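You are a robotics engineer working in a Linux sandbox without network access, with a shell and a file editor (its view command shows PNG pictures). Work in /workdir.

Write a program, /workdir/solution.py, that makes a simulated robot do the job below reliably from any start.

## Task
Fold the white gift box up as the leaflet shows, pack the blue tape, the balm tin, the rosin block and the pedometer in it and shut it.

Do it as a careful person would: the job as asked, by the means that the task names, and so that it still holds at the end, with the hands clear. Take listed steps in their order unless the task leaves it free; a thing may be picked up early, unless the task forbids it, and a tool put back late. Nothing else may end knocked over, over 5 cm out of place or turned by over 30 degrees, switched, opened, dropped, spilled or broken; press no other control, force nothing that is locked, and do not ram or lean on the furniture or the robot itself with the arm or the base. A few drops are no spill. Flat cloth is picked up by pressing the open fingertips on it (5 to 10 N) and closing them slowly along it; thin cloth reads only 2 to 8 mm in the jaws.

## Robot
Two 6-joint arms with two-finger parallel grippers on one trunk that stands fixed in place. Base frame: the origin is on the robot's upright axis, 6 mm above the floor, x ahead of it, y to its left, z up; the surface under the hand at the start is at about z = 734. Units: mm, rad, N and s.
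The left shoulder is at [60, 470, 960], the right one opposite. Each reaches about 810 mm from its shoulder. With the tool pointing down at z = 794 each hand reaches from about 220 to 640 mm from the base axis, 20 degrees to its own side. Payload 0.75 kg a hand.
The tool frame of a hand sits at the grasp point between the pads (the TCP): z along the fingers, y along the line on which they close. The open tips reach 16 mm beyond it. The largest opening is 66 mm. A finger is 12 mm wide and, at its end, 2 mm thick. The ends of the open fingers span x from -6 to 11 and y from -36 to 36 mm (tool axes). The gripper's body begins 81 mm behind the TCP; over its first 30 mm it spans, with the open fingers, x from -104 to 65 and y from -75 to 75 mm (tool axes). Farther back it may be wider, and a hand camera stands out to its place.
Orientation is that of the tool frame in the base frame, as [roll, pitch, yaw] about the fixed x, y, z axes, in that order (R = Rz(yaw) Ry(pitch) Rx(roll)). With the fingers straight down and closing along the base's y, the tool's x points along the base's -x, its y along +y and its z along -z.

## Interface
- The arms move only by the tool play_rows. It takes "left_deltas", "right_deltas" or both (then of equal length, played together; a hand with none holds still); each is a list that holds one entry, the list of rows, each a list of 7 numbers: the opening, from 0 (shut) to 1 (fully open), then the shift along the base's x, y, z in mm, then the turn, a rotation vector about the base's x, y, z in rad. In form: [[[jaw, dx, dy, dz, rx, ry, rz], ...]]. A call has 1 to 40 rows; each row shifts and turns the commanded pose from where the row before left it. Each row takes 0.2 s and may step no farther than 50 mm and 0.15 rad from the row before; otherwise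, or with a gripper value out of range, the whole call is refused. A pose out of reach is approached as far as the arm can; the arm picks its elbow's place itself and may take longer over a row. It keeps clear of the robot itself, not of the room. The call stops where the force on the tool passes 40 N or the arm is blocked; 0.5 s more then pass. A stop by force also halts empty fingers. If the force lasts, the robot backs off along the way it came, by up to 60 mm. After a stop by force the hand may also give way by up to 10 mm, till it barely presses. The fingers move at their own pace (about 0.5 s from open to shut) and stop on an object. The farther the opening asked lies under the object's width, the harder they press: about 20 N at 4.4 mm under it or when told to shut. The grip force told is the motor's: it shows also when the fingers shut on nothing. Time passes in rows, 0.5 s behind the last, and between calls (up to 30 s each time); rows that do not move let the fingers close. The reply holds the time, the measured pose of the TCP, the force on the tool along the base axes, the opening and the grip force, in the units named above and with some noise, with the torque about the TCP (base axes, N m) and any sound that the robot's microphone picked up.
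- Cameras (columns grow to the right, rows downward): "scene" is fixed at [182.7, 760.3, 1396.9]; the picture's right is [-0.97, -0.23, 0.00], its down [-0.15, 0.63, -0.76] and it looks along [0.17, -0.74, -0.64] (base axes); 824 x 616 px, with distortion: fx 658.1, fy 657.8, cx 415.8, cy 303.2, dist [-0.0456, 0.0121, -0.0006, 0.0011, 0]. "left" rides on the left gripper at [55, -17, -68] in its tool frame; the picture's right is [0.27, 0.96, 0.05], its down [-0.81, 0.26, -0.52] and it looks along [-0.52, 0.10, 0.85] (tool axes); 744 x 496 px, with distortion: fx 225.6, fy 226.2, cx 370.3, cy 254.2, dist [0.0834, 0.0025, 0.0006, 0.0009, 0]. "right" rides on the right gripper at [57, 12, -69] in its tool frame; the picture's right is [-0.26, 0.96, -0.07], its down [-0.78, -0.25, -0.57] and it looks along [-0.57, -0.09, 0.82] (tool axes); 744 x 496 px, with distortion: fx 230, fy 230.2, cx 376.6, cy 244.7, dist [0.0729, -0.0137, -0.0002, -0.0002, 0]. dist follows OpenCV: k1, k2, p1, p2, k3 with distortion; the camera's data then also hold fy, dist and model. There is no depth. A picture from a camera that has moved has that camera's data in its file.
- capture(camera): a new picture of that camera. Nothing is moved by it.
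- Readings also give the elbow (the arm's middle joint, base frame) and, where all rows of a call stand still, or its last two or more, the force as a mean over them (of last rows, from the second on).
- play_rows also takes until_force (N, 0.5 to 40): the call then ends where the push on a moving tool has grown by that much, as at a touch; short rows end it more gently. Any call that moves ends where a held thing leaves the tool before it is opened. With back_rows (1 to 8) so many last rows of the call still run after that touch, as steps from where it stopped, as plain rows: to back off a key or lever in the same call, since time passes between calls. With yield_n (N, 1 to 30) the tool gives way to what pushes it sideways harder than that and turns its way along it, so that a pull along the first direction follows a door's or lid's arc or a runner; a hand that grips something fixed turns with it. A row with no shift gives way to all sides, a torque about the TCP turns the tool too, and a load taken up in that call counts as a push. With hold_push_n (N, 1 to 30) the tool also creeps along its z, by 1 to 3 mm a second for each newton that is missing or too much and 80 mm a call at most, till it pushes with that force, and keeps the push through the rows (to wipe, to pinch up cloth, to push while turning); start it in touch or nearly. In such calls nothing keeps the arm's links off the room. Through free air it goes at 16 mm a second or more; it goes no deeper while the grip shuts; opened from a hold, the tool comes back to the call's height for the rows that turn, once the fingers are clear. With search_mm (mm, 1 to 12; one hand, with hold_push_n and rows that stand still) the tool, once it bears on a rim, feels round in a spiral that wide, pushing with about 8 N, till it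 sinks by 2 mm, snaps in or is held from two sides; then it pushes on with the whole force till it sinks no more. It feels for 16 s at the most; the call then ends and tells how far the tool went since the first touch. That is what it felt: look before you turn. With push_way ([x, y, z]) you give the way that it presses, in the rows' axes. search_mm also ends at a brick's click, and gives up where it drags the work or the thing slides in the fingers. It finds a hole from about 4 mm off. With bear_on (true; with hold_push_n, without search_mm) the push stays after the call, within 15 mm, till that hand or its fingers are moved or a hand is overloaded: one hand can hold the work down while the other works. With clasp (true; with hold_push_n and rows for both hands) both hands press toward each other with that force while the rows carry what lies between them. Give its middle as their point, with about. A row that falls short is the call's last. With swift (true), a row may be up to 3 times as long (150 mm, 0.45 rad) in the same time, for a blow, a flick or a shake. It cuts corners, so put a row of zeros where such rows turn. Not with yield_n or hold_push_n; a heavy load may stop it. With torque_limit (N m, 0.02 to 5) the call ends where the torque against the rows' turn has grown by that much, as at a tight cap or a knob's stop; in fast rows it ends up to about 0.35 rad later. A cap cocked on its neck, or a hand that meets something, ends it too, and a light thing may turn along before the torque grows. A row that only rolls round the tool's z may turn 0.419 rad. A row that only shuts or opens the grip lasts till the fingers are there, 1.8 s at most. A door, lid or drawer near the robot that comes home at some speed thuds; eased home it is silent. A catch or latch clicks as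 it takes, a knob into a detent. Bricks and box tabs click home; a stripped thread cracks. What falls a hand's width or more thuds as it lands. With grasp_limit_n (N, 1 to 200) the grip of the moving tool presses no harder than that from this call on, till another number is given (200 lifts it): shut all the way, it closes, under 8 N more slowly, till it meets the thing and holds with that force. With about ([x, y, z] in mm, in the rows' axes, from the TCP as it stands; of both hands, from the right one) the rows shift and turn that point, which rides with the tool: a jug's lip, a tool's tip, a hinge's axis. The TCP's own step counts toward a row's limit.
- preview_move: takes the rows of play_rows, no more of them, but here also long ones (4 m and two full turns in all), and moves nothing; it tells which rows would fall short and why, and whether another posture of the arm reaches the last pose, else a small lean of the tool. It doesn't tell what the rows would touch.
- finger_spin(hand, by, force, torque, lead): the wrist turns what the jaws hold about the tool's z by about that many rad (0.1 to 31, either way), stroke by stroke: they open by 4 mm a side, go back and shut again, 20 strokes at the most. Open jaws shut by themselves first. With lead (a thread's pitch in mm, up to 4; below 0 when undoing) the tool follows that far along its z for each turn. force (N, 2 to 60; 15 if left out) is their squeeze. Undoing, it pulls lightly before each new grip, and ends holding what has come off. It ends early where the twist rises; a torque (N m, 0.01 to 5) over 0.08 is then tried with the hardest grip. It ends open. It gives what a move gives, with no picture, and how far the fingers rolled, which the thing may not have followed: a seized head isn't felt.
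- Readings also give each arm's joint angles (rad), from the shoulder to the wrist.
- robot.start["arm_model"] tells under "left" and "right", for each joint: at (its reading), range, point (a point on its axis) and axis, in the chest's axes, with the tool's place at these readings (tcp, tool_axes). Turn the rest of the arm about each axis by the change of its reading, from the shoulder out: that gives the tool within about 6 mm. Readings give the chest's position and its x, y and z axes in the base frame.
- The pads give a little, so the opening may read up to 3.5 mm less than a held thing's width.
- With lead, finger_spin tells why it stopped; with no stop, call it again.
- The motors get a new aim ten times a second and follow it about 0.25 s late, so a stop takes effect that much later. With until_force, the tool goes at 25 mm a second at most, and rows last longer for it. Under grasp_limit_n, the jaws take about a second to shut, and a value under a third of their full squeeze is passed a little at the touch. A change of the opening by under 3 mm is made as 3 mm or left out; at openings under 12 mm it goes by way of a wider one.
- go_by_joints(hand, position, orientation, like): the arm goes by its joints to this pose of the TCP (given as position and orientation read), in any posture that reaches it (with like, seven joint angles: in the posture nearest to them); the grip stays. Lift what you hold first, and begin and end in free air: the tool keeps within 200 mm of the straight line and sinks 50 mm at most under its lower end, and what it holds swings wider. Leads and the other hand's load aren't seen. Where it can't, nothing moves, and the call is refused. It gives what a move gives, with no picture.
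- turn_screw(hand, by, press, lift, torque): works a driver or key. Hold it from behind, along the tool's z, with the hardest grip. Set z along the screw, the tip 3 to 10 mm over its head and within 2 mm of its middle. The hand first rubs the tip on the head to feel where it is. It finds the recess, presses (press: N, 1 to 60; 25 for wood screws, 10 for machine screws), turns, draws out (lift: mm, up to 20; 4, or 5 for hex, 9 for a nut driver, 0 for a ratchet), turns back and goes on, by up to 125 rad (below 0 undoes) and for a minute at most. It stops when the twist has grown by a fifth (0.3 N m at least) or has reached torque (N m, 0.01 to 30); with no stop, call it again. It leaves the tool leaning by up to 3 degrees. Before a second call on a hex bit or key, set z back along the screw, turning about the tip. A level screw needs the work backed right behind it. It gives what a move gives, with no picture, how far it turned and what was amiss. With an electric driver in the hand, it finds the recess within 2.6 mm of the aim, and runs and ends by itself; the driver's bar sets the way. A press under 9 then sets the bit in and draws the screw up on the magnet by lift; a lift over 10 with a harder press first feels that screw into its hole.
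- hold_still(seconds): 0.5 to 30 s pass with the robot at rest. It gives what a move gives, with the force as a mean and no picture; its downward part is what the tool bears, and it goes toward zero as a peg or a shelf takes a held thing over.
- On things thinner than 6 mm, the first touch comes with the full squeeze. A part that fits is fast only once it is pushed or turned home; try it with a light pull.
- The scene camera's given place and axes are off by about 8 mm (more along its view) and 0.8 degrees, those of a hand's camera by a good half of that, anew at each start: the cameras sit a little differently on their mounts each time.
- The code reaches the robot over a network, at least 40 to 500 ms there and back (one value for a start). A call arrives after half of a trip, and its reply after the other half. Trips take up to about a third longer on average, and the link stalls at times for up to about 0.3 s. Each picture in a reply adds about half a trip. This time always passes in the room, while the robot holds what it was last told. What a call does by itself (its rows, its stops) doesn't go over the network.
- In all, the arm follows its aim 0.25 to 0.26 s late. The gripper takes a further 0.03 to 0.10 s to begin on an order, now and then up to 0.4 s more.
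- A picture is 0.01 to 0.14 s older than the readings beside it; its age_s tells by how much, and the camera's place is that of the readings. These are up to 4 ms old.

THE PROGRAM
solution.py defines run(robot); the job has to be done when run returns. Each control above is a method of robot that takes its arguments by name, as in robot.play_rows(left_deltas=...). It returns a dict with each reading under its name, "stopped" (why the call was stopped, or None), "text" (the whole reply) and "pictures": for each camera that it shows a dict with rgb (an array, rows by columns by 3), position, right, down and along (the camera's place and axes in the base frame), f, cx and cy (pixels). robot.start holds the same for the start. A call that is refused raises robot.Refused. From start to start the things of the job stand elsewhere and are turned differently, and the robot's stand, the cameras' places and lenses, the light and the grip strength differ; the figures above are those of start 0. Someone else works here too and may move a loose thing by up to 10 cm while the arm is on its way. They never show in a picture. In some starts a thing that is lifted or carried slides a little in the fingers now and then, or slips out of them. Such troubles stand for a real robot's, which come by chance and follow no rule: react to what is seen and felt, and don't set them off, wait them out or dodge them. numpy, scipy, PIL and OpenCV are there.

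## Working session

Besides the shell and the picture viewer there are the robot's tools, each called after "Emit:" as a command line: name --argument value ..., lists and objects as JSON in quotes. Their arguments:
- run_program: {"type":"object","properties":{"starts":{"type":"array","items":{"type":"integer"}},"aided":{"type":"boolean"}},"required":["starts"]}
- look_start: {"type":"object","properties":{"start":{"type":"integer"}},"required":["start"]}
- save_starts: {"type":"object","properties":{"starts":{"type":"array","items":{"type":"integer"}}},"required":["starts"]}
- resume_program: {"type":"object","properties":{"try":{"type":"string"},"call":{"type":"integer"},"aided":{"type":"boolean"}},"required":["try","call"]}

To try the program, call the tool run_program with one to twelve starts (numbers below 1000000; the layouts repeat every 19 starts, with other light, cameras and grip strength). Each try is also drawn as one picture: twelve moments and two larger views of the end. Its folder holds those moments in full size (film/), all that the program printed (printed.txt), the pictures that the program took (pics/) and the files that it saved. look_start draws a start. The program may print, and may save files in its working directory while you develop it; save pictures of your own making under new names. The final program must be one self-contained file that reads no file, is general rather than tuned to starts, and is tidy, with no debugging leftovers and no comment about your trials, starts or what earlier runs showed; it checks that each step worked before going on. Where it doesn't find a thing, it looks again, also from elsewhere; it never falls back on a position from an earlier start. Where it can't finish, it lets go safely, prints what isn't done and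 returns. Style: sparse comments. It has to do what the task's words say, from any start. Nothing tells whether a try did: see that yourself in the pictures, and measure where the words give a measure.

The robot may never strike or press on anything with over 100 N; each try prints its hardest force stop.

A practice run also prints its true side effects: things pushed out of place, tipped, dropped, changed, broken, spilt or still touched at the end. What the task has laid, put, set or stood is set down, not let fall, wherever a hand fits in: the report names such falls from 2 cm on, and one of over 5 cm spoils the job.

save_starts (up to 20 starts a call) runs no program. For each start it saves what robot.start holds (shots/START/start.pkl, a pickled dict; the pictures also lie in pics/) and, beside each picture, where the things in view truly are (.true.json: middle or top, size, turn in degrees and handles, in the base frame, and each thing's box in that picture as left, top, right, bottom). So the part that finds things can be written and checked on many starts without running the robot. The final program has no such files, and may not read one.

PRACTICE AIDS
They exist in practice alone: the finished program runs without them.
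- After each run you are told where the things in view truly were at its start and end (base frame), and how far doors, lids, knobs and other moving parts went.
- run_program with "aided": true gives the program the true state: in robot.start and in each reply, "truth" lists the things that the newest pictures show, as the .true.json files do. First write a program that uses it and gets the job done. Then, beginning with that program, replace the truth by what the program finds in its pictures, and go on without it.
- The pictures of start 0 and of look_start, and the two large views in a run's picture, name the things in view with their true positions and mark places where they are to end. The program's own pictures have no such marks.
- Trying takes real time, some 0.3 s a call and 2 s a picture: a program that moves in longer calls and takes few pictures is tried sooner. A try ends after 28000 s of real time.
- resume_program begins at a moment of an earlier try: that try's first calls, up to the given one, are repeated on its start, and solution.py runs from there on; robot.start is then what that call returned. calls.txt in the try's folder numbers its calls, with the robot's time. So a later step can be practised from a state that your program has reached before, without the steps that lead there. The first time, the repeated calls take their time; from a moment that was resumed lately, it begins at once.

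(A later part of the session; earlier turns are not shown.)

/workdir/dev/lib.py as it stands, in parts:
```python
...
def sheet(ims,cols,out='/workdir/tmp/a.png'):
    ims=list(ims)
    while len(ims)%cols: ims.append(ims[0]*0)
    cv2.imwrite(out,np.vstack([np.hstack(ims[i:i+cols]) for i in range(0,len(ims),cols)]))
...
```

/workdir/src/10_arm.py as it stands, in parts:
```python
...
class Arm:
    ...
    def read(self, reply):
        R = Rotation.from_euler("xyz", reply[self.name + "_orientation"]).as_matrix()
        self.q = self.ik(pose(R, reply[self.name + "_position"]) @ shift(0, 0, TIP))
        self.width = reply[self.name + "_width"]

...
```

Emit:
run_program --starts '[1,2,4,7,9,15]' --aided true

```text
start 1: the program ran to its end; ended at 157 s after 65 calls; force stops 0; side effects: none; picture: runs/066_start1/film.png
truly, at the start (base frame, mm): white gift box middle [350.0, 127.0, 737.0], turned -18.0 degrees; blue tape middle [276.0, -252.0, 749.0], turned 101.0 degrees; white gift box inside top [350.0, 129.0, 738.0], turned -18.0 degrees; balm tin middle [327.0, -346.0, 749.0], turned 119.0 degrees; rosin block middle [229.0, -326.0, 749.0], turned 129.0 degrees; pedometer middle [250.0, -395.0, 748.0], turned 13.0 degrees; white gift box front wall middle [316.0, 22.0, 737.0], turned to -0.0 degrees (shut 90.0, open 0.0); white gift box wall top middle [307.0, -4.0, 737.0], turned to -0.0 degrees (shut 90.0, open 0.0); white gift box inner wall middle [299.0, -30.0, 737.0], turned to 0.0 degrees (shut 90.0, open 0.0); white gift box right front ear middle [415.0, -12.0, 737.0], turned to -0.0 degrees (shut 90.0, open 0.0); white gift box right side middle [450.0, 95.0, 737.0], turned to 0.0 degrees (shut 90.0, open 0.0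); white gift box left front ear middle [215.0, 53.0, 737.0], turned to -0.0 degrees (shut 90.0, open 0.0); white gift box left side middle [249.0, 160.0, 737.0], turned to 0.0 degrees (shut 90.0, open 0.0); white gift box back wall middle [384.0, 233.0, 737.0], turned to -0.0 degrees (shut 90.0, open 0.0); white gift box right back ear middle [484.0, 200.0, 737.0], turned to 0.0 degrees (shut 90.0, open 0.0); gift goods tray middle [273.0, -331.0, 740.0], turned 131.0 degrees
truly, at the end (base frame, mm): white gift box middle [352.0, 130.0, 737.0], turned -18.0 degrees; blue tape middle [276.0, -252.0, 749.0], turned 101.0 degrees; white gift box inside top [353.0, 132.0, 738.0], turned -18.0 degrees; balm tin middle [327.0, -346.0, 749.0], turned 119.0 degrees; rosin block middle [229.0, -326.0, 749.0], turned 129.0 degrees; pedometer middle [250.0, -395.0, 748.0], turned 13.0 degrees; white gift box left back ear middle [286.0, 268.0, 737.0], turned to 0.0 degrees (shut 90.0, open 0.0); white gift box left lid wing middle [329.0, 369.0, 737.0], turned to 0.0 degrees (shut 90.0, open 0.0); gift goods tray middle [273.0, -331.0, 740.0], turned 131.0 degrees; white gift box back wall middle [386.0, 236.0, 737.0], turned to -0.0 degrees (shut 90.0, open 0.0); white gift box lid middle [419.0, 336.0, 737.0], turned to 0.0 degrees (shut 90.0, open 0.0); white gift box left side middle [252.0, 163.0, 737.0], turned to 0.0 degrees (shut 90.0, open 0.0); white gift box lid flap middle [450.0, 432.0, 737.0], turned to 0.0 degrees (shut 90.0, open 0.0); white gift box right lid wing middle [511.0, 310.0, 737.0], turned to 0.0 degrees (shut 90.0, open 0.0); white gift box right back ear middle [487.0, 203.0, 737.0], turned to 0.0 degrees (shut 90.0, open 0.0); white gift box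 right side middle [453.0, 98.0, 737.0], turned to 0.0 degrees (shut 90.0, open 0.0)
truly, parts that move: white gift box front wall turns from 90 (shut) to 0 (open) degrees: -0 at the start, -0 to -0 on the way, 0 at the end; white gift box wall top turns from 90 (shut) to 0 (open) degrees: -0 at the start, -0 to -0 on the way, 0 at the end; white gift box inner wall turns from 90 (shut) to 0 (open) degrees: 0 at the start, 0 to 0 on the way, 0 at the end; white gift box right front ear turns from 90 (shut) to 0 (open) degrees: -0 at the start, -0 to -0 on the way, 0 at the end; white gift box right side turns from 90 (shut) to 0 (open) degrees: 0 at the start, 0 to 0 on the way, 0 at the end; white gift box left front ear turns from 90 (shut) to 0 (open) degrees: -0 at the start, -0 to -0 on the way, 0 at the end; white gift box left side turns from 90 (shut) to 0 (open) degrees: 0 at the start, 0 to 0 on the way, 0 at the end; white gift box back wall turns from 90 (shut) to 0 (open) degrees: -0 at the start, -0 to -0 on the way, -0 at the end
FAIL #65 map_table:1257 Failed('the tray was not found')

start 2: the program ran to its end; ended at 1941 s after 774 calls; force stops 0; side effects: none; picture: runs/066_start2/film.png
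truly, at the start (base frame, mm): white gift box middle [428.0, 101.0, 733.0], turned -5.0 degrees; blue tape middle [452.0, -277.0, 745.0], turned -48.0 degrees; white gift box inside top [428.0, 103.0, 734.0], turned -5.0 degrees; balm tin middle [427.0, -180.0, 745.0], turned -120.0 degrees; rosin block middle [375.0, -264.0, 745.0], turned 20.0 degrees; pedometer middle [502.0, -205.0, 744.0], turned 110.0 degrees; gift goods tray middle [439.0, -228.0, 736.0], turned -24.0 degrees; white gift box left front ear middle [314.0, -2.0, 733.0], turned to -0.0 degrees (shut 90.0, open 0.0); white gift box left side middle [323.0, 110.0, 733.0], turned to 0.0 degrees (shut 90.0, open 0.0); white gift box front wall middle [419.0, -9.0, 733.0], turned to -0.0 degrees (shut 90.0, open 0.0); white gift box wall top middle [417.0, -37.0, 733.0], turned to -0.0 degrees (shut 90.0, open 0.0); white gift box inner wall middle [414.0, -63.0, 733.0], turned to 0.0 degrees (shut 90.0, open 0.0); white gift box left back ear middle [332.0, 220.0, 733.0], turned to 0.0 degrees (shut 90.0, open 0.0); white gift box back wall middle [437.0, 212.0, 733.0], turned to -0.0 degrees (shut 90.0, open 0.0); white gift box right front ear middle [524.0, -19.0, 733.0], turned to -0.0 degrees (shut 90.0, open 0.0); white gift box right side middle [533.0, 93.0, 733.0], turned to 0.0 degrees (shut 90.0, open 0.0)
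truly, at the end (base frame, mm): white gift box inside top [403.0, 53.0, 734.0], turned 19.0 degrees; gift goods tray middle [439.0, -228.0, 736.0], turned -24.0 degrees; white gift box back wall middle [375.0, 134.0, 757.0], turned to 87.4 degrees (shut 90.0, open 0.0); white gift box right back ear middle [428.0, 148.0, 757.0], turned to 89.4 degrees (shut 90.0, open 0.0); white gift box lid middle [401.0, 58.0, 779.0], turned to 93.8 degrees (shut 90.0, open 0.0); white gift box wall top middle [431.0, -28.0, 781.0], turned to 79.6 degrees (shut 90.0, open 0.0); white gift box right lid wing middle [475.0, 81.0, 760.0], turned to 88.7 degrees (shut 90.0, open 0.0); white gift box right side middle [481.0, 78.0, 757.0], turned to 89.6 degrees (shut 90.0, open 0.0); white gift box left side middle [326.0, 24.0, 757.0], turned to 89.6 degrees (shut 90.0, open 0.0); white gift box front wall middle [432.0, -31.0, 757.0], turned to 89.5 degrees (shut 90.0, open 0.0); white gift box inner wall middle [430.0, -24.0, 758.0], turned to 99.5 degrees (shut 90.0, open 0.0); white gift box right front ear middle [480.0, -10.0, 757.0], turned to 89.6 degrees (shut 90.0, open 0.0); gift box leaflet middle [694.0, 227.0, 864.0], turned -96.0 degrees
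truly, parts that move: white gift box left front ear turns from 90 (shut) to 0 (open) degrees: -0 at the start, -28.5 to 144.8 on the way, 89.6 at the end; white gift box left side turns from 90 (shut) to 0 (open) degrees: 0 at the start, 0 to 146.8 on the way, 89.6 at the end; white gift box front wall turns from 90 (shut) to 0 (open) degrees: -0 at the start, -0 to 90.6 on the way, 89.5 at the end; white gift box wall top turns from 90 (shut) to 0 (open) degrees: -0 at the start, -0.1 to 98.2 on the way, 79.6 at the end; white gift box inner wall turns from 90 (shut) to 0 (open) degrees: 0 at the start, 0 to 110.5 on the way, 99.5 at the end; white gift box left back ear turns from 90 (shut) to 0 (open) degrees: 0 at the start, -28.5 to 148.6 on the way, 89.4 at the end; white gift box back wall turns from 90 (shut) to 0 (open) degrees: -0 at the start, -2 to 90.5 on the way, 87.4 at the end; white gift box right front ear turns from 90 (shut) to 0 (open) degrees: -0 at the start, -27.9 to 148 on the way, 89.6 at the end
[382,100,11 c3.2] [382,80,11 c2.7] holds holds start start [406,120,10 c0.8] holds fold fold fold [368,113,2 c0.4] holds holds fold strai strai start roll(1.7) [430,35,9 c3.1] pinch fold fold [425,21,14 c2.2] raise(2.3) [420,45,29 c0.8] pinch bend bend bend(1.7) trans trans trans trans [400,46,18 c0.8] pinch closi DONE

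start 4: the program ran to its end; ended at 2253 s after 878 calls; force stops 0; side effects: none; picture: runs/066_start4/film.png
truly, at the start (base frame, mm): white gift box middle [361.0, 107.0, 739.0], turned 7.0 degrees; blue tape middle [298.0, -297.0, 752.0], turned 178.0 degrees; white gift box inside top [361.0, 109.0, 741.0], turned 7.0 degrees; balm tin middle [317.0, -191.0, 752.0], turned -71.0 degrees; rosin block middle [387.0, -213.0, 752.0], turned -107.0 degrees; pedometer middle [402.0, -285.0, 751.0], turned -56.0 degrees; white gift box left front ear middle [270.0, -18.0, 739.0], turned to -0.0 degrees (shut 90.0, open 0.0); white gift box front wall middle [375.0, -3.0, 739.0], turned to -0.0 degrees (shut 90.0, open 0.0); white gift box wall top middle [378.0, -30.0, 739.0], turned to -0.0 degrees (shut 90.0, open 0.0); white gift box left side middle [256.0, 94.0, 739.0], turned to 0.0 degrees (shut 90.0, open 0.0); white gift box inner wall middle [382.0, -57.0, 739.0], turned to 0.0 degrees (shut 90.0, open 0.0); white gift box right front ear middle [480.0, 9.0, 739.0], turned to -0.0 degrees (shut 90.0, open 0.0); white gift box left back ear middle [242.0, 203.0, 739.0], turned to 0.0 degrees (shut 90.0, open 0.0); white gift box right side middle [466.0, 120.0, 739.0], turned to 0.0 degrees (shut 90.0, open 0.0); white gift box back wall middle [347.0, 217.0, 739.0], turned to -0.0 degrees (shut 90.0, open 0.0); gift goods tray middle [357.0, -249.0, 743.0], turned -97.0 degrees
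truly, at the end (base frame, mm): white gift box middle [411.0, 4.0, 739.0], turned 1.0 degrees; blue tape middle [446.0, -31.0, 751.0], turned 3.0 degrees; white gift box inside top [411.0, 6.0, 741.0], turned 1.0 degrees; balm tin middle [375.0, 40.0, 751.0], turned -110.0 degrees; rosin block middle [442.0, 44.0, 751.0], turned 180.0 degrees; pedometer middle [379.0, -32.0, 750.0], turned -88.0 degrees; white gift box lid flap middle [410.0, 56.0, 941.0], turned to 51.7 degrees (shut 90.0, open 0.0); white gift box lid middle [409.0, 97.0, 856.0], turned to 53.5 degrees (shut 90.0, open 0.0); white gift box right lid wing middle [487.0, 80.0, 854.0], turned to 87.8 degrees (shut 90.0, open 0.0); white gift box wall top middle [413.0, -80.0, 788.0], turned to 79.4 degrees (shut 90.0, open 0.0); white gift box left lid wing middle [331.0, 76.0, 854.0], turned to 87.7 degrees (shut 90.0, open 0.0); white gift box left front ear middle [360.0, -81.0, 763.0], turned to 89.6 degrees (shut 90.0, open 0.0); white gift box inner wall middle [413.0, -76.0, 765.0], turned to 99.6 degrees (shut 90.0, open 0.0); white gift box front wall middle [413.0, -83.0, 763.0], turned to 89.5 degrees (shut 90.0, open 0.0); white gift box right front ear middle [465.0, -78.0, 763.0], turned to 89.6 degrees (shut 90.0, open 0.0); white gift box left side middle [329.0, 2.0, 763.0], turned to 89.6 degrees (shut 90.0, open 0.0)
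truly, parts that move: white gift box left front ear turns from 90 (shut) to 0 (open) degrees: -0 at the start, -24.1 to 146.9 on the way, 89.6 at the end; white gift box front wall turns from 90 (shut) to 0 (open) degrees: -0 at the start, -0 to 90.6 on the way, 89.5 at the end; white gift box wall top turns from 90 (shut) to 0 (open) degrees: -0 at the start, -0.1 to 97.9 on the way, 79.4 at the end; white gift box left side turns from 90 (shut) to 0 (open) degrees: 0 at the start, 0 to 144.7 on the way, 89.6 at the end; white gift box inner wall turns from 90 (shut) to 0 (open) degrees: 0 at the start, 0 to 110.6 on the way, 99.6 at the end; white gift box right front ear turns from 90 (shut) to 0 (open) degrees: -0 at the start, -27.9 to 149.5 on the way, 89.6 at the end; white gift box left back ear turns from 90 (shut) to 0 (open) degrees: 0 at the start, -24.1 to 148.2 on the way, 88.7 at the end; white gift box right side turns from 90 (shut) to 0 (open) degrees: 0 at the start, 0 to 146.6 on the way, 89.7 at the end
[382,90,5 c4.7] [382,90,5 c4.7] holds [383,117,-4 c0.7] holds start start [377,143,10 c1.5] holds fold fold fold [370,111,1 c0.4] holds fold strai strai start roll [400,45,6 c3.4] pinch fold fold [400,45,8 c2.3] raise(2.4) [390,15,20 c0.6] pinch bend bend [387,9,11 c0.5] pinch bend !#590 the box has moved! bend !#607 the box has moved! [397,11,3 c1.0] pinch bend trans trans !#694 the balm tin has moved! trans trans trans closi closi closi closi FAIL #878 shut:1905 Failed('the lid would not stay shut')

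start 7: the program ran to its end; ended at 2054 s after 713 calls; force stops 0; side effects: none; picture: runs/066_start7/film.png
truly, at the start (base frame, mm): white gift box middle [289.0, 45.0, 740.0], turned -12.0 degrees; blue tape middle [449.0, -290.0, 752.0], turned -14.0 degrees; white gift box inside top [289.0, 47.0, 741.0], turned -12.0 degrees; balm tin middle [386.0, -348.0, 752.0], turned 74.0 degrees; rosin block middle [319.0, -295.0, 752.0], turned 48.0 degrees; pedometer middle [365.0, -234.0, 751.0], turned 156.0 degrees; white gift box right side middle [392.0, 24.0, 740.0], turned to 0.0 degrees (shut 90.0, open 0.0); gift goods tray middle [376.0, -305.0, 743.0], turned 51.0 degrees; white gift box right front ear middle [370.0, -86.0, 740.0], turned to -0.0 degrees (shut 90.0, open 0.0); white gift box front wall middle [266.0, -63.0, 740.0], turned to -0.0 degrees (shut 90.0, open 0.0); white gift box right back ear middle [414.0, 132.0, 740.0], turned to 0.0 degrees (shut 90.0, open 0.0); white gift box back wall middle [311.0, 154.0, 740.0], turned to -0.0 degrees (shut 90.0, open 0.0); white gift box wall top middle [261.0, -90.0, 740.0], turned to -0.0 degrees (shut 90.0, open 0.0); white gift box inner wall middle [256.0, -116.0, 740.0], turned to 0.0 degrees (shut 90.0, open 0.0); white gift box left side middle [185.0, 67.0, 740.0], turned to 0.0 degrees (shut 90.0, open 0.0); white gift box left front ear middle [163.0, -44.0, 740.0], turned to -0.0 degrees (shut 90.0, open 0.0)
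truly, at the end (base frame, mm): white gift box inside top [400.0, 24.0, 741.0], turned 19.0 degrees; gift goods tray middle [376.0, -304.0, 743.0], turned 51.0 degrees; white gift box back wall middle [372.0, 105.0, 764.0], turned to 87.5 degrees (shut 90.0, open 0.0); white gift box right back ear middle [424.0, 119.0, 764.0], turned to 89.4 degrees (shut 90.0, open 0.0); white gift box wall top middle [428.0, -56.0, 788.0], turned to 79.5 degrees (shut 90.0, open 0.0); white gift box lid middle [398.0, 29.0, 784.0], turned to 94.8 degrees (shut 90.0, open 0.0); white gift box front wall middle [429.0, -60.0, 764.0], turned to 89.5 degrees (shut 90.0, open 0.0); white gift box inner wall middle [427.0, -53.0, 765.0], turned to 99.5 degrees (shut 90.0, open 0.0); white gift box lid flap middle [425.0, -49.0, 762.0], turned to 84.9 degrees (shut 90.0, open 0.0); white gift box right lid wing middle [472.0, 52.0, 766.0], turned to 88.0 degrees (shut 90.0, open 0.0); white gift box right side middle [477.0, 49.0, 764.0], turned to 90.3 degrees (shut 90.0, open 0.0); white gift box left lid wing middle [326.0, 1.0, 766.0], turned to 88.2 degrees (shut 90.0, open 0.0); white gift box left side middle [324.0, -5.0, 764.0], turned to 89.8 degrees (shut 90.0, open 0.0)
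truly, parts that move: white gift box right side turns from 90 (shut) to 0 (open) degrees: 0 at the start, 0 to 145.7 on the way, 90.3 at the end; white gift box right front ear turns from 90 (shut) to 0 (open) degrees: -0 at the start, -26.6 to 149.1 on the way, 89.6 at the end; white gift box front wall turns from 90 (shut) to 0 (open) degrees: -0 at the start, -0 to 90.6 on the way, 89.5 at the end; white gift box right back ear turns from 90 (shut) to 0 (open) degrees: 0 at the start, -26.6 to 150.1 on the way, 89.4 at the end; white gift box back wall turns from 90 (shut) to 0 (open) degrees: -0 at the start, -2 to 90.5 on the way, 87.5 at the end; white gift box wall top turns from 90 (shut) to 0 (open) degrees: -0 at the start, -0.1 to 98 on the way, 79.5 at the end; white gift box inner wall turns from 90 (shut) to 0 (open) degrees: 0 at the start, 0 to 111.1 on the way, 99.5 at the end; white gift box left side turns from 90 (shut) to 0 (open) degrees: 0 at the start, 0 to 146 on the way, 89.8 at the end
[382,90,8 c2.5] [382,90,8 c2.5] holds start start [389,122,12 c0.7] holds fold fold fold [348,92,5 c0.6] holds fold strai strai start roll [430,35,9 c3.1] pinch fold fold [429,33,9 c2.1] raise(2.1) [420,45,29 c0.9] pinch bend bend bend trans trans trans trans [402,18,18 c0.9] pinch closi DONE

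start 9: the program ran to its end; ended at 2201 s after 799 calls; force stops 0; side effects: gift tray was pushed out of place; picture: runs/066_start9/film.png
truly, at the start (base frame, mm): white gift box middle [429.0, 254.0, 751.0], turned 0.0 degrees; blue tape middle [442.0, -130.0, 763.0], turned -52.0 degrees; white gift box inside top [429.0, 255.0, 752.0], turned 0.0 degrees; balm tin middle [513.0, -124.0, 763.0], turned 15.0 degrees; rosin block middle [498.0, -207.0, 763.0], turned 172.0 degrees; pedometer middle [568.0, -216.0, 762.0], turned 77.0 degrees; white gift box left front ear middle [324.0, 141.0, 751.0], turned to -0.0 degrees (shut 90.0, open 0.0); white gift box front wall middle [429.0, 143.0, 751.0], turned to -0.0 degrees (shut 90.0, open 0.0); white gift box wall top middle [429.0, 116.0, 751.0], turned to -0.0 degrees (shut 90.0, open 0.0); white gift box inner wall middle [429.0, 89.0, 751.0], turned to 0.0 degrees (shut 90.0, open 0.0); white gift box left side middle [324.0, 254.0, 751.0], turned to 0.0 degrees (shut 90.0, open 0.0); white gift box right front ear middle [535.0, 141.0, 751.0], turned to -0.0 degrees (shut 90.0, open 0.0); white gift box left back ear middle [324.0, 364.0, 751.0], turned to 0.0 degrees (shut 90.0, open 0.0); white gift box right side middle [535.0, 254.0, 751.0], turned to 0.0 degrees (shut 90.0, open 0.0); white gift box back wall middle [429.0, 365.0, 751.0], turned to -0.0 degrees (shut 90.0, open 0.0); gift goods tray middle [508.0, -170.0, 754.0], turned -162.0 degrees
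truly, at the end (base frame, mm): white gift box middle [379.0, 30.0, 751.0], turned 17.0 degrees; blue tape middle [426.0, 8.0, 762.0], turned -31.0 degrees; white gift box inside top [379.0, 32.0, 752.0], turned 17.0 degrees; balm tin middle [337.0, 53.0, 762.0], turned 35.0 degrees; rosin block middle [408.0, 71.0, 762.0], turned 17.0 degrees; pedometer middle [357.0, -13.0, 761.0], turned -73.0 degrees; white gift box lid flap middle [364.0, 79.0, 953.0], turned to 48.1 degrees (shut 90.0, open 0.0); white gift box lid middle [352.0, 119.0, 867.0], turned to 53.7 degrees (shut 90.0, open 0.0); white gift box right lid wing middle [432.0, 123.0, 865.0], turned to 87.7 degrees (shut 90.0, open 0.0); white gift box wall top middle [404.0, -49.0, 799.0], turned to 80.6 degrees (shut 90.0, open 0.0); white gift box left lid wing middle [284.0, 78.0, 865.0], turned to 88.0 degrees (shut 90.0, open 0.0); white gift box left front ear middle [354.0, -65.0, 775.0], turned to 89.6 degrees (shut 90.0, open 0.0); white gift box inner wall middle [403.0, -46.0, 776.0], turned to 98.4 degrees (shut 90.0, open 0.0); white gift box front wall middle [405.0, -53.0, 775.0], turned to 89.5 degrees (shut 90.0, open 0.0); white gift box left side middle [301.0, 7.0, 775.0], turned to 89.8 degrees (shut 90.0, open 0.0); white gift box right front ear middle [454.0, -34.0, 775.0], turned to 89.6 degrees (shut 90.0, open 0.0)
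truly, parts that move: white gift box left front ear turns from 90 (shut) to 0 (open) degrees: -0 at the start, -32.7 to 144.7 on the way, 89.6 at the end; white gift box front wall turns from 90 (shut) to 0 (open) degrees: -0 at the start, -0 to 90.6 on the way, 89.5 at the end; white gift box wall top turns from 90 (shut) to 0 (open) degrees: -0 at the start, -0 to 98 on the way, 80.6 at the end; white gift box inner wall turns from 90 (shut) to 0 (open) degrees: 0 at the start, 0 to 111.4 on the way, 98.4 at the end; white gift box left side turns from 90 (shut) to 0 (open) degrees: 0 at the start, 0 to 147.8 on the way, 89.8 at the end; white gift box right front ear turns from 90 (shut) to 0 (open) degrees: -0 at the start, -29.3 to 144.6 on the way, 89.6 at the end; white gift box left back ear turns from 90 (shut) to 0 (open) degrees: 0 at the start, -32.7 to 149.1 on the way, 88.7 at the end; white gift box right side turns from 90 (shut) to 0 (open) degrees: 0 at the start, 0 to 147.1 on the way, 89.3 at the end
[392,120,8 c5.9] [392,90,8 c2.8] pinch holds(5.1) holds holds start start fold fold fold fold strai strai start roll [440,45,9 c3.0] pinch fold fold [439,33,9 c2.0] raise(2.1) [390,45,20 c0.9] pinch bend bend bend trans trans trans trans closi closi closi closi FAIL #799 shut:1905 Failed('the lid would not stay shut')

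start 15: the program ran to its end; ended at 2906 s after 1151 calls; force stops 0; side effects: none; picture: runs/066_start15/film.png
truly, at the start (base frame, mm): white gift box middle [439.0, 281.0, 745.0], turned -27.0 degrees; blue tape middle [409.0, -143.0, 757.0], turned 143.0 degrees; white gift box inside top [440.0, 283.0, 746.0], turned -27.0 degrees; balm tin middle [515.0, -146.0, 757.0], turned 24.0 degrees; rosin block middle [456.0, -60.0, 757.0], turned 109.0 degrees; pedometer middle [532.0, -62.0, 756.0], turned 20.0 degrees; gift goods tray middle [473.0, -99.0, 748.0], turned -11.0 degrees; white gift box left front ear middle [294.0, 229.0, 745.0], turned to -0.0 degrees (shut 90.0, open 0.0); white gift box front wall middle [389.0, 182.0, 745.0], turned to -0.0 degrees (shut 90.0, open 0.0); white gift box wall top middle [377.0, 158.0, 745.0], turned to -0.0 degrees (shut 90.0, open 0.0); white gift box left side middle [345.0, 329.0, 745.0], turned to 0.0 degrees (shut 90.0, open 0.0); white gift box inner wall middle [365.0, 134.0, 745.0], turned to 0.0 degrees (shut 90.0, open 0.0); white gift box right front ear middle [483.0, 133.0, 745.0], turned to -0.0 degrees (shut 90.0, open 0.0); white gift box right side middle [534.0, 234.0, 745.0], turned to 0.0 degrees (shut 90.0, open 0.0); white gift box left back ear middle [395.0, 427.0, 745.0], turned to 0.0 degrees (shut 90.0, open 0.0); white gift box back wall middle [489.0, 380.0, 745.0], turned to -0.0 degrees (shut 90.0, open 0.0)
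truly, at the end (base frame, mm): white gift box inside top [374.0, 117.0, 746.0], turned 17.0 degrees; pedometer middle [351.0, 75.0, 755.0], turned -72.0 degrees; white gift box back wall middle [349.0, 199.0, 769.0], turned to 87.2 degrees (shut 90.0, open 0.0); white gift box right back ear middle [403.0, 211.0, 769.0], turned to 89.4 degrees (shut 90.0, open 0.0); white gift box lid middle [372.0, 122.0, 795.0], turned to 91.2 degrees (shut 90.0, open 0.0); white gift box right lid wing middle [448.0, 141.0, 776.0], turned to 87.8 degrees (shut 90.0, open 0.0); white gift box left lid wing middle [299.0, 97.0, 776.0], turned to 88.9 degrees (shut 90.0, open 0.0); white gift box right side middle [453.0, 139.0, 769.0], turned to 89.4 degrees (shut 90.0, open 0.0); white gift box left side middle [296.0, 92.0, 769.0], turned to 89.4 degrees (shut 90.0, open 0.0); white gift box wall top middle [398.0, 35.0, 793.0], turned to 79.5 degrees (shut 90.0, open 0.0); white gift box lid flap middle [396.0, 43.0, 777.0], turned to 88.1 degrees (shut 90.0, open 0.0); white gift box inner wall middle [397.0, 39.0, 770.0], turned to 99.5 degrees (shut 90.0, open 0.0); gift goods tray middle [471.0, -102.0, 748.0], turned -10.0 degrees; white gift box right front ear middle [448.0, 51.0, 769.0], turned to 89.6 degrees (shut 90.0, open 0.0); white gift box front wall middle [399.0, 32.0, 769.0], turned to 89.5 degrees (shut 90.0, open 0.0)
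truly, parts that move: white gift box left front ear turns from 90 (shut) to 0 (open) degrees: -0 at the start, -27.9 to 144.9 on the way, 89.6 at the end; white gift box front wall turns from 90 (shut) to 0 (open) degrees: -0 at the start, -0 to 90.6 on the way, 89.5 at the end; white gift box wall top turns from 90 (shut) to 0 (open) degrees: -0 at the start, -0.1 to 98.1 on the way, 79.5 at the end; white gift box left side turns from 90 (shut) to 0 (open) degrees: 0 at the start, 0 to 146.6 on the way, 89.4 at the end; white gift box inner wall turns from 90 (shut) to 0 (open) degrees: 0 at the start, 0 to 110.8 on the way, 99.5 at the end; white gift box right front ear turns from 90 (shut) to 0 (open) degrees: -0 at the start, -25.2 to 146.8 on the way, 89.6 at the end; white gift box right side turns from 90 (shut) to 0 (open) degrees: 0 at the start, -0.1 to 145.2 on the way, 89.4 at the end; white gift box left back ear turns from 90 (shut) to 0 (open) degrees: 0 at the start, -27.9 to 148.3 on the way, 89.6 at the end
f the right arm's reach! holds(3.7) !#319 a pose is out of the right arm's reach! holds(3.7) !#341 a pose is out of the right arm's reach! holds(3.7) !#360 a pose is out of the right arm's reach! [431,273,-26 c18.7] start(18.7) !#370 no room! holds(3.7) !#381 a pose is out of the right arm's reach! holds(3.7) !#398 a pose is out of the right arm's reach! holds(3.7) !#415 a pose is out of the right arm's reach! holds(3.7) !#432 a pose is out of the right arm's reach! [429,269,-26 c18.7] start(18.7) !#442 no room! holds(3.7) !#454 a pose is out of the right arm's reach! holds(3.6) [432,149,11 c0.8] holds start [426,120,13 c0.4] holds start fold fold [383,116,14 c0.8] holds fold [394,89,5 c0.7] holds fold strai strai start roll [430,55,3 c3.3] pinch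 fold fold [428,42,6 c2.2] raise(2.3) [420,45,29 c0.9] pinch bend bend [397,68,22 c0.8] pinch bend trans trans trans trans closi push pinch DONE
```

```bash
cd /workdir && sq(){ sed -E 's/Ls=.* B=/B=/; s/w0F/F/g; s/ +/ /g'; }; for s in 4 9; do echo == $s; grep -E "calibrated|gauge" runs/066_start$s/log.txt | tail -3 | cut -c1-120; sed -n '/######## shut/,$p' runs/066_start$s/log.txt | grep -v "^#[0-9]* *r(" | head -28 | sq; done
```

```text
== 4
#124 calibrated right True 3.7 25 [ 32.9  19.9 -13.4 -68.4 -15.5  35.3] [ 1.1 -2.5 -3.7] z 735.4 rms 1.12 [[358.3 111.  
#139 calibrated left True 4.1 27 [-10.3  12.2  -0.7  58.1  20.4 -13.2] [ 3.  -2.5 -4. ] z 735.4 rms 1.19 [[357.5 111.2  
#144 gauge [-5.3  2.8] 0.4
#767 ######## shut
#772 see (400,2,4) B=23 lid=11 Lw=88 Rw=89 flap=78 | err [4.1 1.3] 0.1 Lf-8 Rf-9 T+8 I-8 q 502 564
#772 ===== closings cost 0.21 | l j1 0.41 room 22 [0,15] | r j1 0.37 room 52 [0,15,48] | apart 105
#774 glance (400,2,4) B=23 lid=13 Lw=89 Rw=89 flap=78 | err [2.4 0.4] 0.4 Rf-9 T+8 I-8 q 133 141
#780 l(0,143,161.1)e(0,96,92)F(-53,-108,-153)13 r(1,-89,40.9)e(1,1,-1)F(-1,-3,1)12
#781 l(2,50,66.8)e(2,3,-2)F(-2,-1,-2)19 r(1,-89,40.9)e(1,1,-1)F(-1,-3,1)12
#782 l(2,50,66.7)e(2,3,-2)F(-2,-1,-2)19 r(-1,-86,115.3)e(-1,-0,-1)F(0,-0,1)14
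#783 l(2,50,65.0)e(2,3,-4)F(-2,-1,-1)19 r(2,-63,94.4)e(2,1,2)F(-1,2,-1)15
#784 l(2,48,62.2)e(2,3,-3)F(-2,-1,-3)22 r(2,-65,85.6)e(2,3,6)F(-1,1,-3)9
#785 l(2,48,62.2)e(2,4,1)F(-1,-4,-7)26 r(5,-69,76.4)e(5,1,10)F(-1,6,-6)11
#786 l(3,47,62.2)e(3,5,4)F(-1,-4,-9)30 r(8,-72,67.7)e(8,-2,14)F(-1,13,-11)23
#787 l(2,44,57.4)e(2,2,-1)F(-1,0,-4)14 r(-0,-99,71.8)e(-0,1,-0)F(0,-1,1)15
#788 l(2,43,52.6)e(2,1,2)F(-1,-1,-12)26 r(-0,-99,71.8)e(-0,1,-0)F(0,-1,1)16
#790 l(2,43,52.1)e(2,1,2)F(-1,-1,-12)22 r(1,-100,112.7)e(1,0,1)F(-0,0,-0)8
#792 l(1,43,108.4)e(1,1,-2)F(-1,-1,1)8
#798 see (400,6,4) B=53 lid=54 Lw=88 Rw=89 flap=53 | err [4.3 1.8] 0.4 Lf-8 Rf-9 T+8 I-8 q 402 465
#802 see (400,6,4) B=53 lid=54 Lw=88 Rw=89 flap=53 | err [4.6 1.7] 0.1 Lf-7 Rf-9 T+8 I-8 q 370 445
#802 ===== closings cost 0.12 | l j1 0.42 room 87 [0,15] | r j1 0.36 room 52 [0,15,48] | apart 105
#804 glance (400,6,4) B=53 lid=54 Lw=90 Rw=89 flap=53 | err [2.7 0.6] 0.3 Rf-9 T+8 I-8 q 122 128
#808 l(0,51,66.0)e(0,4,-3)F(-2,-0,-2)19 r(1,-92,41.7)e(1,-2,-0)F(-0,3,-0)14
#809 l(-0,50,66.0)e(-0,3,-3)F(-2,-0,-1)18 r(-0,-88,114.0)e(-0,-1,0)F(-0,1,-0)13
#810 l(-0,51,65.9)e(-0,4,-3)F(-1,-1,-2)20 r(3,-65,92.0)e(3,-0,2)F(-1,5,-1)14
#811 l(-0,49,62.1)e(-0,4,-2)F(-0,-1,-4)23 r(1,-67,80.7)e(1,1,2)F(-1,3,-1)6
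#812 l(1,48,61.9)e(1,4,0)F(-1,-2,-6)26 r(4,-69,76.0)e(4,1,10)F(-1,7,-6)12
#813 l(1,47,62.3)e(1,4,4)F(-1,-4,-9)26 r(7,-76,59.3)e(7,-5,5)F(-1,13,-7)19
#814 l(1,46,57.2)e(1,3,-1)F(-1,-1,-5)14 r(0,-101,72.5)e(0,-1,0)F(0,3,-0)16
#815 l(1,42,52.4)e(1,1,2)F(-1,-0,-11)23 r(0,-101,72.5)e(0,-1,0)F(0,3,-0)16
#817 l(1,42,52.1)e(1,1,2)F(-1,-0,-11)22 r(1,-101,111.6)e(1,-1,-0)F(-1,1,0)9
== 9
#159 calibrated right True 2.2 25 [ -1.6   4.1  -1.7  36.5 -33.8 -90.5] [0.  2.1 4. ] z 748.4 rms 0.62 [[427.8 260.    0
#174 calibrated left True 2.1 27 [ 2.2  1.   9.1 35.5  5.4 44.9] [0.7 0.2 1.3] z 748.8 rms 0.63 [[427.9 259.8   0. ]
#179 gauge [-1.2  4.8] 0.5
#681 ######## shut
#686 see (379,24,18) B=24 lid=11 Lw=89 Rw=88 flap=72 | err [2. 1.1] 0.2 Lf-11 Rf-10 T+7 I-7 q 501 568
#686 ===== closings cost 0.89 | l j2 0.05 room 17 [0,15] | r j1 0.39 room 58 [0,0,48] | apart 109
#688 glance (379,24,18) B=24 lid=9 Lw=90 Rw=89 flap=72 | err [1.5 0.7] 0.0 Rf-10 T+7 I-7 q 65 84
#695 l(-0,147,163.2)e(-0,100,94)F(-113,-311,-274)12 r(1,-89,41.4)e(1,0,-1)F(-0,-0,1)12
#696 l(1,49,67.6)e(1,2,-2)F(-1,-1,-3)16 r(0,-89,41.4)e(0,0,-1)F(-0,-0,1)12
#697 l(1,49,67.5)e(1,2,-2)F(-1,-1,-3)14 r(-1,-86,116.4)e(-1,-1,-0)F(1,1,-0)17
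#698 l(-1,49,66.5)e(-1,2,-3)F(-0,-0,-2)13 r(4,-66,95.2)e(4,-2,2)F(1,7,-2)17
#699 l(-2,48,61.4)e(-2,3,-4)F(-0,1,-2)15 r(3,-67,83.3)e(3,1,3)F(0,3,-2)6
#700 l(-1,48,60.7)e(-1,4,-1)F(-2,-4,-5)21 r(4,-69,77.9)e(4,1,11)F(0,5,-6)13
#701 l(-0,47,60.3)e(-0,5,2)F(-2,-5,-9)26 r(6,-69,77.7)e(6,2,24)F(2,11,-15)29
#702 l(-1,46,57.2)e(-1,3,-1)F(-1,-2,-5)13 r(-1,-101,71.2)e(-1,-1,-1)F(-0,-1,0)19
#703 l(-1,42,52.9)e(-1,1,3)F(-0,-2,-13)20 r(-1,-101,71.2)e(-1,-1,-1)F(-0,-1,0)19
#705 l(-1,42,52.5)e(-1,1,2)F(-0,-2,-13)18 r(0,-100,110.9)e(0,0,-1)F(0,-1,0)8
#707 l(-1,43,109.0)e(-1,2,-1)F(-1,-1,1)8
#713 see (378,27,18) B=52 lid=53 Lw=89 Rw=88 flap=54 | err [2.2 0.8] 0.1 Lf-11 Rf-10 T+7 I-7 q 483 544
#717 see (378,27,18) B=52 lid=53 Lw=89 Rw=88 flap=54 | err [2.4 1.2] 0.0 Lf-11 Rf-10 T+7 I-7 q 459 521
#717 ===== closings cost 0.37 | l j2 0.37 room 80 [0,15] | r j1 0.39 room 58 [0,0,48] | apart 109
#719 glance (378,27,18) B=52 lid=53 Lw=91 Rw=88 flap=54 | err [1.8 0.9] -0.0 Lf-11 Rf-10 T+7 I-7 q 61 78
#726 l(0,50,65.3)e(0,3,-4)F(-1,-1,-1)15 r(2,-90,42.3)e(2,-1,0)F(-1,-1,-0)9
#727 l(-0,50,65.3)e(-0,3,-4)F(-1,-1,-1)15 r(-1,-88,109.7)e(-1,-0,-0)F(0,1,0)15
#728 l(-0,50,65.1)e(-0,3,-4)F(-1,-1,-1)14 r(3,-66,89.6)e(3,-0,2)F(0,4,-1)16
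#729 l(-0,48,61.6)e(-0,4,-2)F(-1,-2,-4)16 r(2,-67,79.9)e(2,1,4)F(-0,2,-1)7
#730 l(-1,47,61.6)e(-1,4,0)F(-2,-4,-7)25 r(5,-70,75.6)e(5,-0,10)F(-0,6,-6)14
#731 l(0,48,60.3)e(0,5,2)F(-1,-4,-9)29 r(6,-72,71.0)e(6,-1,17)F(2,11,-12)22
#732 l(-0,46,56.7)e(-0,3,-2)F(-1,-1,-4)14 r(-0,-99,71.9)e(-0,1,-0)F(-0,-1,1)18
#733 l(-0,43,52.7)e(-0,1,2)F(-0,-1,-12)22 r(-0,-99,71.9)e(-0,1,-0)F(-0,-1,0)18
#735 l(-0,43,52.3)e(-0,1,2)F(0,-1,-12)20 r(0,-100,112.0)e(0,-0,-0)F(-0,-0,-0)8
```

```bash
cd /workdir && sq(){ sed -E 's/Ls=.* B=/B=/; s/w0F/F/g; s/ +/ /g'; }; for s in 2 7 15; do echo == $s; sed -n '/######## shut/,$p' runs/066_start$s/log.txt | grep -v "^#[0-9]* *r(" | head -20 | sq; done
```

```text
== 2
#726 ######## shut
#731 see (399,16,27) B=23 lid=11 Lw=89 Rw=89 flap=72 | err [1.2 0.1] 0.3 Lf-4 Rf-5 T+8 I-7 q 640 711
#731 >> [400,46,18 c0.8]
#731 1s
#731 ===== pinches cost 0.00 | r j1 0.15 room 109 [0,0]
#733 glance (399,16,27) B=22 lid=10 Lw=90 Rw=90 flap=72 | err [ 1.2 -0.3] -0.0 Rf-5 T+8 I-7 q 53 54
#745 see (401,46,19) B=23 lid=11 Lw=89 Rw=89 flap=72 | err [1.5 0.1] 0.2 Lf-4 Rf-5 T+8 I-7 q 664 747
#745 ===== closings cost 0.50 | l j2 0.11 room 18 [0,15] | r j1 0.27 room 58 [0,0,48] | apart 109
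#747 glance (401,46,19) B=23 lid=11 Lw=90 Rw=90 flap=72 | err [ 0.1 -0.3] 0.2 Lf-5 Rf-5 T+8 I-7 q 76 83
#755 l(-0,151,163.3)e(-0,104,94)F(-105,-328,-278)13 r(1,-90,42.1)e(1,-1,0)F(-0,-0,-0)12
#756 l(0,51,65.6)e(0,4,-4)F(-2,-4,-2)18 r(1,-90,42.1)e(1,-1,0)F(-0,-1,-0)13
#757 l(0,50,65.9)e(0,3,-3)F(-2,-4,-3)16 r(2,-88,112.6)e(2,-1,1)F(1,2,-1)16
#758 l(-0,50,65.4)e(-0,3,-4)F(-2,-4,-2)16 r(4,-68,92.5)e(4,-2,4)F(2,7,-3)18
#759 l(-0,48,60.5)e(-0,3,-4)F(-0,-2,-3)20 r(5,-71,79.7)e(5,-3,2)F(1,7,-2)6
#760 l(-1,48,57.4)e(-1,4,-4)F(-1,-2,-2)18 r(3,-72,68.4)e(3,-2,3)F(1,5,-2)6
#761 l(-0,47,54.2)e(-0,4,-4)F(-0,-2,-3)19 r(2,-73,57.0)e(2,-2,3)F(2,7,-3)14
#762 l(-0,47,54.2)e(-0,4,-4)F(-0,-2,-3)18 r(-0,-100,71.0)e(-0,-0,-1)F(1,-1,-0)19
#763 l(-1,45,48.1)e(-1,3,-2)F(-0,1,-8)21 r(0,-100,71.0)e(0,-0,-1)F(1,-1,-0)19
#765 l(-1,45,48.1)e(-1,3,-2)F(-0,1,-8)20 r(1,-102,110.8)e(1,-2,-1)F(1,2,0)9
#767 l(0,42,108.1)e(0,-0,-2)F(-0,-1,1)8
== 7
#668 ######## shut
#673 see (398,18,26) B=25 lid=11 Lw=89 Rw=89 flap=73 | err [4.2 0.2] 0.6 Lf-3 T+8 I-7 q 559 593
#673 >> [402,18,18 c0.9]
#673 1s
#673 ===== pinches cost 0.00 | r j1 0.20 room 81 [0,0]
#675 glance (398,18,27) B=25 lid=11 Lw=90 Rw=89 flap=73 | err [ 4. -0.2] 0.4 Lf-4 T+8 I-7 q 48 51
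#687 see (399,18,18) B=24 lid=11 Lw=89 Rw=89 flap=73 | err [4. 0.3] 0.6 Lf-4 T+9 I-7 q 589 628
#687 ===== closings cost 0.78 | l j2 0.08 room 25 [0,15] | r j5 0.14 room 35 [180,0,48] | apart 109
#689 glance (399,18,19) B=25 lid=11 Lw=90 Rw=89 flap=73 | err [ 3.7 -0.3] 0.5 T+9 I-7 q 112 112
#694 l(0,142,161.7)e(0,95,93)F(-102,-322,-263)11 r(-0,-90,42.2)e(-0,-0,0)F(0,-0,-1)16
#695 l(1,51,67.3)e(1,4,-2)F(-2,-4,-4)16 r(-0,-90,42.2)e(-0,-0,0)F(0,-0,-1)17
#696 l(1,51,67.2)e(1,4,-2)F(-2,-4,-4)16 r(-0,-85,118.5)e(-0,-0,-1)F(2,1,-1)17
#697 l(1,51,65.7)e(1,4,-3)F(-2,-5,-3)16 r(3,-66,97.5)e(3,-2,3)F(2,7,-2)18
#698 l(1,50,62.4)e(1,5,-3)F(-1,-4,-5)18 r(3,-69,83.3)e(3,-2,2)F(1,6,-2)7
#699 l(1,48,57.9)e(1,5,-4)F(-1,-3,-4)18 r(3,-71,69.7)e(3,-2,2)F(0,5,-1)7
#700 l(0,47,54.0)e(0,4,-4)F(-1,-2,-3)18 r(1,-72,55.4)e(1,-1,2)F(1,5,-1)18
#701 l(0,47,53.9)e(0,4,-4)F(-0,-2,-3)17 r(-1,-100,70.6)e(-1,-0,-1)F(0,1,1)18
#702 l(0,45,47.5)e(0,4,-3)F(-2,-2,-8)20 r(-1,-100,70.6)e(-1,-0,-1)F(0,1,1)18
#704 l(0,45,47.5)e(0,4,-3)F(-2,-2,-8)18 r(-0,-100,111.7)e(-0,-0,-0)F(1,2,-0)10
#706 l(1,42,108.9)e(1,1,-1)F(-0,-1,0)8
== 15
#1095 ######## shut
#1100 see (389,55,20) B=22 lid=10 Lw=89 Rw=88 flap=72 | err [1.6 1.5] 0.3 Lf-4 Rf-6 T+8 I-8 q 516 596
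#1100 ===== closings cost 1.13 | l j2 0.01 room 17 [0,15] | r j1 0.28 room 57 [0,0,48] | apart 109
#1102 glance (389,55,20) B=22 lid=12 Lw=90 Rw=88 flap=72 | err [2.5 1.4] 0.2 Lf-5 Rf-6 T+8 I-8 q 100 105
#1107 l(-0,150,167.6)e(-0,103,98)F(-112,-270,-289)10 r(-0,-90,42.2)e(-0,-1,0)F(-0,-0,-0)17
#1108 l(-1,49,68.0)e(-1,2,-1)F(-1,-2,-4)15 r(-0,-90,42.2)e(-0,-1,0)F(-1,-0,-0)16
#1109 l(-1,49,67.8)e(-1,2,-1)F(-2,-3,-4)15 r(-1,-86,118.0)e(-1,-1,-1)F(-1,-0,1)17
#1110 l(-1,50,67.1)e(-1,3,-2)F(-2,-3,-3)15 r(2,-66,95.8)e(2,-2,1)F(0,4,-1)19
#1111 l(-1,48,64.5)e(-1,3,-1)F(-0,-1,-5)14 r(2,-68,82.4)e(2,-1,1)F(-1,2,-0)6
#1112 l(-1,47,61.1)e(-1,3,-1)F(1,-0,-5)18 r(2,-70,68.3)e(2,-1,1)F(0,3,-0)5
#1113 l(-1,46,57.9)e(-1,3,-0)F(-0,-2,-6)18 r(2,-71,54.9)e(2,-0,1)F(0,3,-0)6
#1114 l(-1,46,55.8)e(-1,3,-2)F(-0,-1,-4)15 r(1,-98,72.3)e(1,2,0)F(-1,-3,0)20
#1115 l(-1,45,48.2)e(-1,3,-2)F(-0,-0,-8)18 r(1,-99,72.3)e(1,1,0)F(-1,-2,0)21
#1117 l(-1,45,48.2)e(-1,3,-2)F(-0,-0,-8)18 r(-1,-99,111.2)e(-1,1,-1)F(-1,-3,1)8
#1119 l(-0,41,112.2)e(-0,-0,2)F(-0,-1,-2)9
#1125 see (390,53,20) B=90 lid=92 Lw=89 Rw=88 flap=88 | err [1.1 1.3] 0.1 Lf-4 Rf-6 T+8 I-8 B-3 q 598 669
#1125 ######## return_tray
#1125 ===== push_box cost 0.07 | r j1 0.30 room 88 [90,-15,-15]
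#1127 glance (390,53,20) B=90 lid=92 Lw=90 Rw=88 flap=88 | err [1.6 1.4] -0.2 Rf-6 T+8 I-8 B-3 q 186 198
#1137 tray 450,-235,-10 445,-235,748,-10
```

```bash
cd /workdir && grep -E ">>|=====|####|calibrated|tray" runs/066_start15/log.txt | head -22 | cut -c1-140; cat > tmp/s5.py <<'E'
exec(open('/workdir/dev/lib.py').read())
fs=sorted(glob.glob('/workdir/runs/066_start1/pics/*right.png'))[-2:]
sheet([cv2.imread(f) for f in fs],2)
E
python3 tmp/s5.py; cat runs/066_start1/log.txt | cut -c1-150
```

```text
#0 ######## find_blank
#1 ######## map_table
#28 ===== touch cost 0.38 | r j1 0.09 room 43 [0,-160,0,(35,0)]
#41 calibrated right True 0.8 12 [ 22.3   4.9  -1.3 -46.5 -30.   25.3] [3.5 3.8 0.5] z 744.8 rms 0.30 [[438.  282.   -0.5]]
#46 ===== touch cost 0.00 | l j1 0.58 room 89 [0,0,0,(0,0)]
#56 calibrated left True 1.0 14 [ 24.8   4.2  -7.7 -52.4  27.1  -6.5] [ 1.8  0.3 -6.6] z 744.2 rms 0.33 [[438.  282.4  -0.5]]
#64 ######## make_room
#64 >> [372,150,8 c41.4]
#64 >> [402,100,8 c6.5]
#68 tray 475,-100,-12 473,-99,748,-11
#70 ===== pinches cost 0.00 | r j1 0.47 room 90 [0,0]
#83 tray 450,-235,-10 444,-235,748,-10
#87 ===== holds cost 3.75 | l j4 0.41 room 89 [(0,220),0,(0,0)] | r j4 -0.04 room 43 [(0,-160),0,(35,0)] | apart 86
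#94 >> !#94 a pose is out of the right arm's reach!
#104 ===== holds cost 3.74 | l j4 0.49 room 89 [(0,160),0,(0,0)] | r j4 -0.04 room 43 [(0,-160),0,(35,0)] | apart 39
#112 >> !#112 a pose is out of the right arm's reach!
#122 ===== holds cost 3.73 | l j4 0.49 room 89 [(0,160),0,(0,0)] | r j4 -0.04 room 43 [(0,-160),0,(35,0)] | apart 40
#131 >> !#131 a pose is out of the right arm's reach!
#141 ===== holds cost 3.73 | l j4 0.49 room 89 [(0,160),0,(0,0)] | r j4 -0.04 room 43 [(0,-160),0,(35,0)] | apart 41
#148 >> !#148 a pose is out of the right arm's reach!
#158 ######## recalibrate
#183 ===== touch cost 0.29 | r j1 0.11 room 43 [0,-160,0,(35,0)]
#0 ######## find_blank
#1 ######## map_table
#29 ===== touch cost 0.00 | r j1 0.18 room 58 [0,-110,0,(0,0)]
#39 calibrated right True 1.3 12 [-11.9  -1.6  -6.7  20.3  21.9 -56.3] [-1.5 -2.8  3.5] z 738.0 rms 0.52 [[351.5 125.7  -0.3]]
#44 ===== touch cost 0.00 | l j1 0.49 room 89 [0,0,0,(0,0)]
#57 calibrated left True 4.3 14 [ -9.8  -1.7  -4.    1.9 -14.8  -5.8] [-0.4  0.1  3.8] z 737.9 rms 0.98 [[351.6 125.9  -0.3]]
#65 >> FAIL #65 map_table:1257 Failed('the tray was not found')
```

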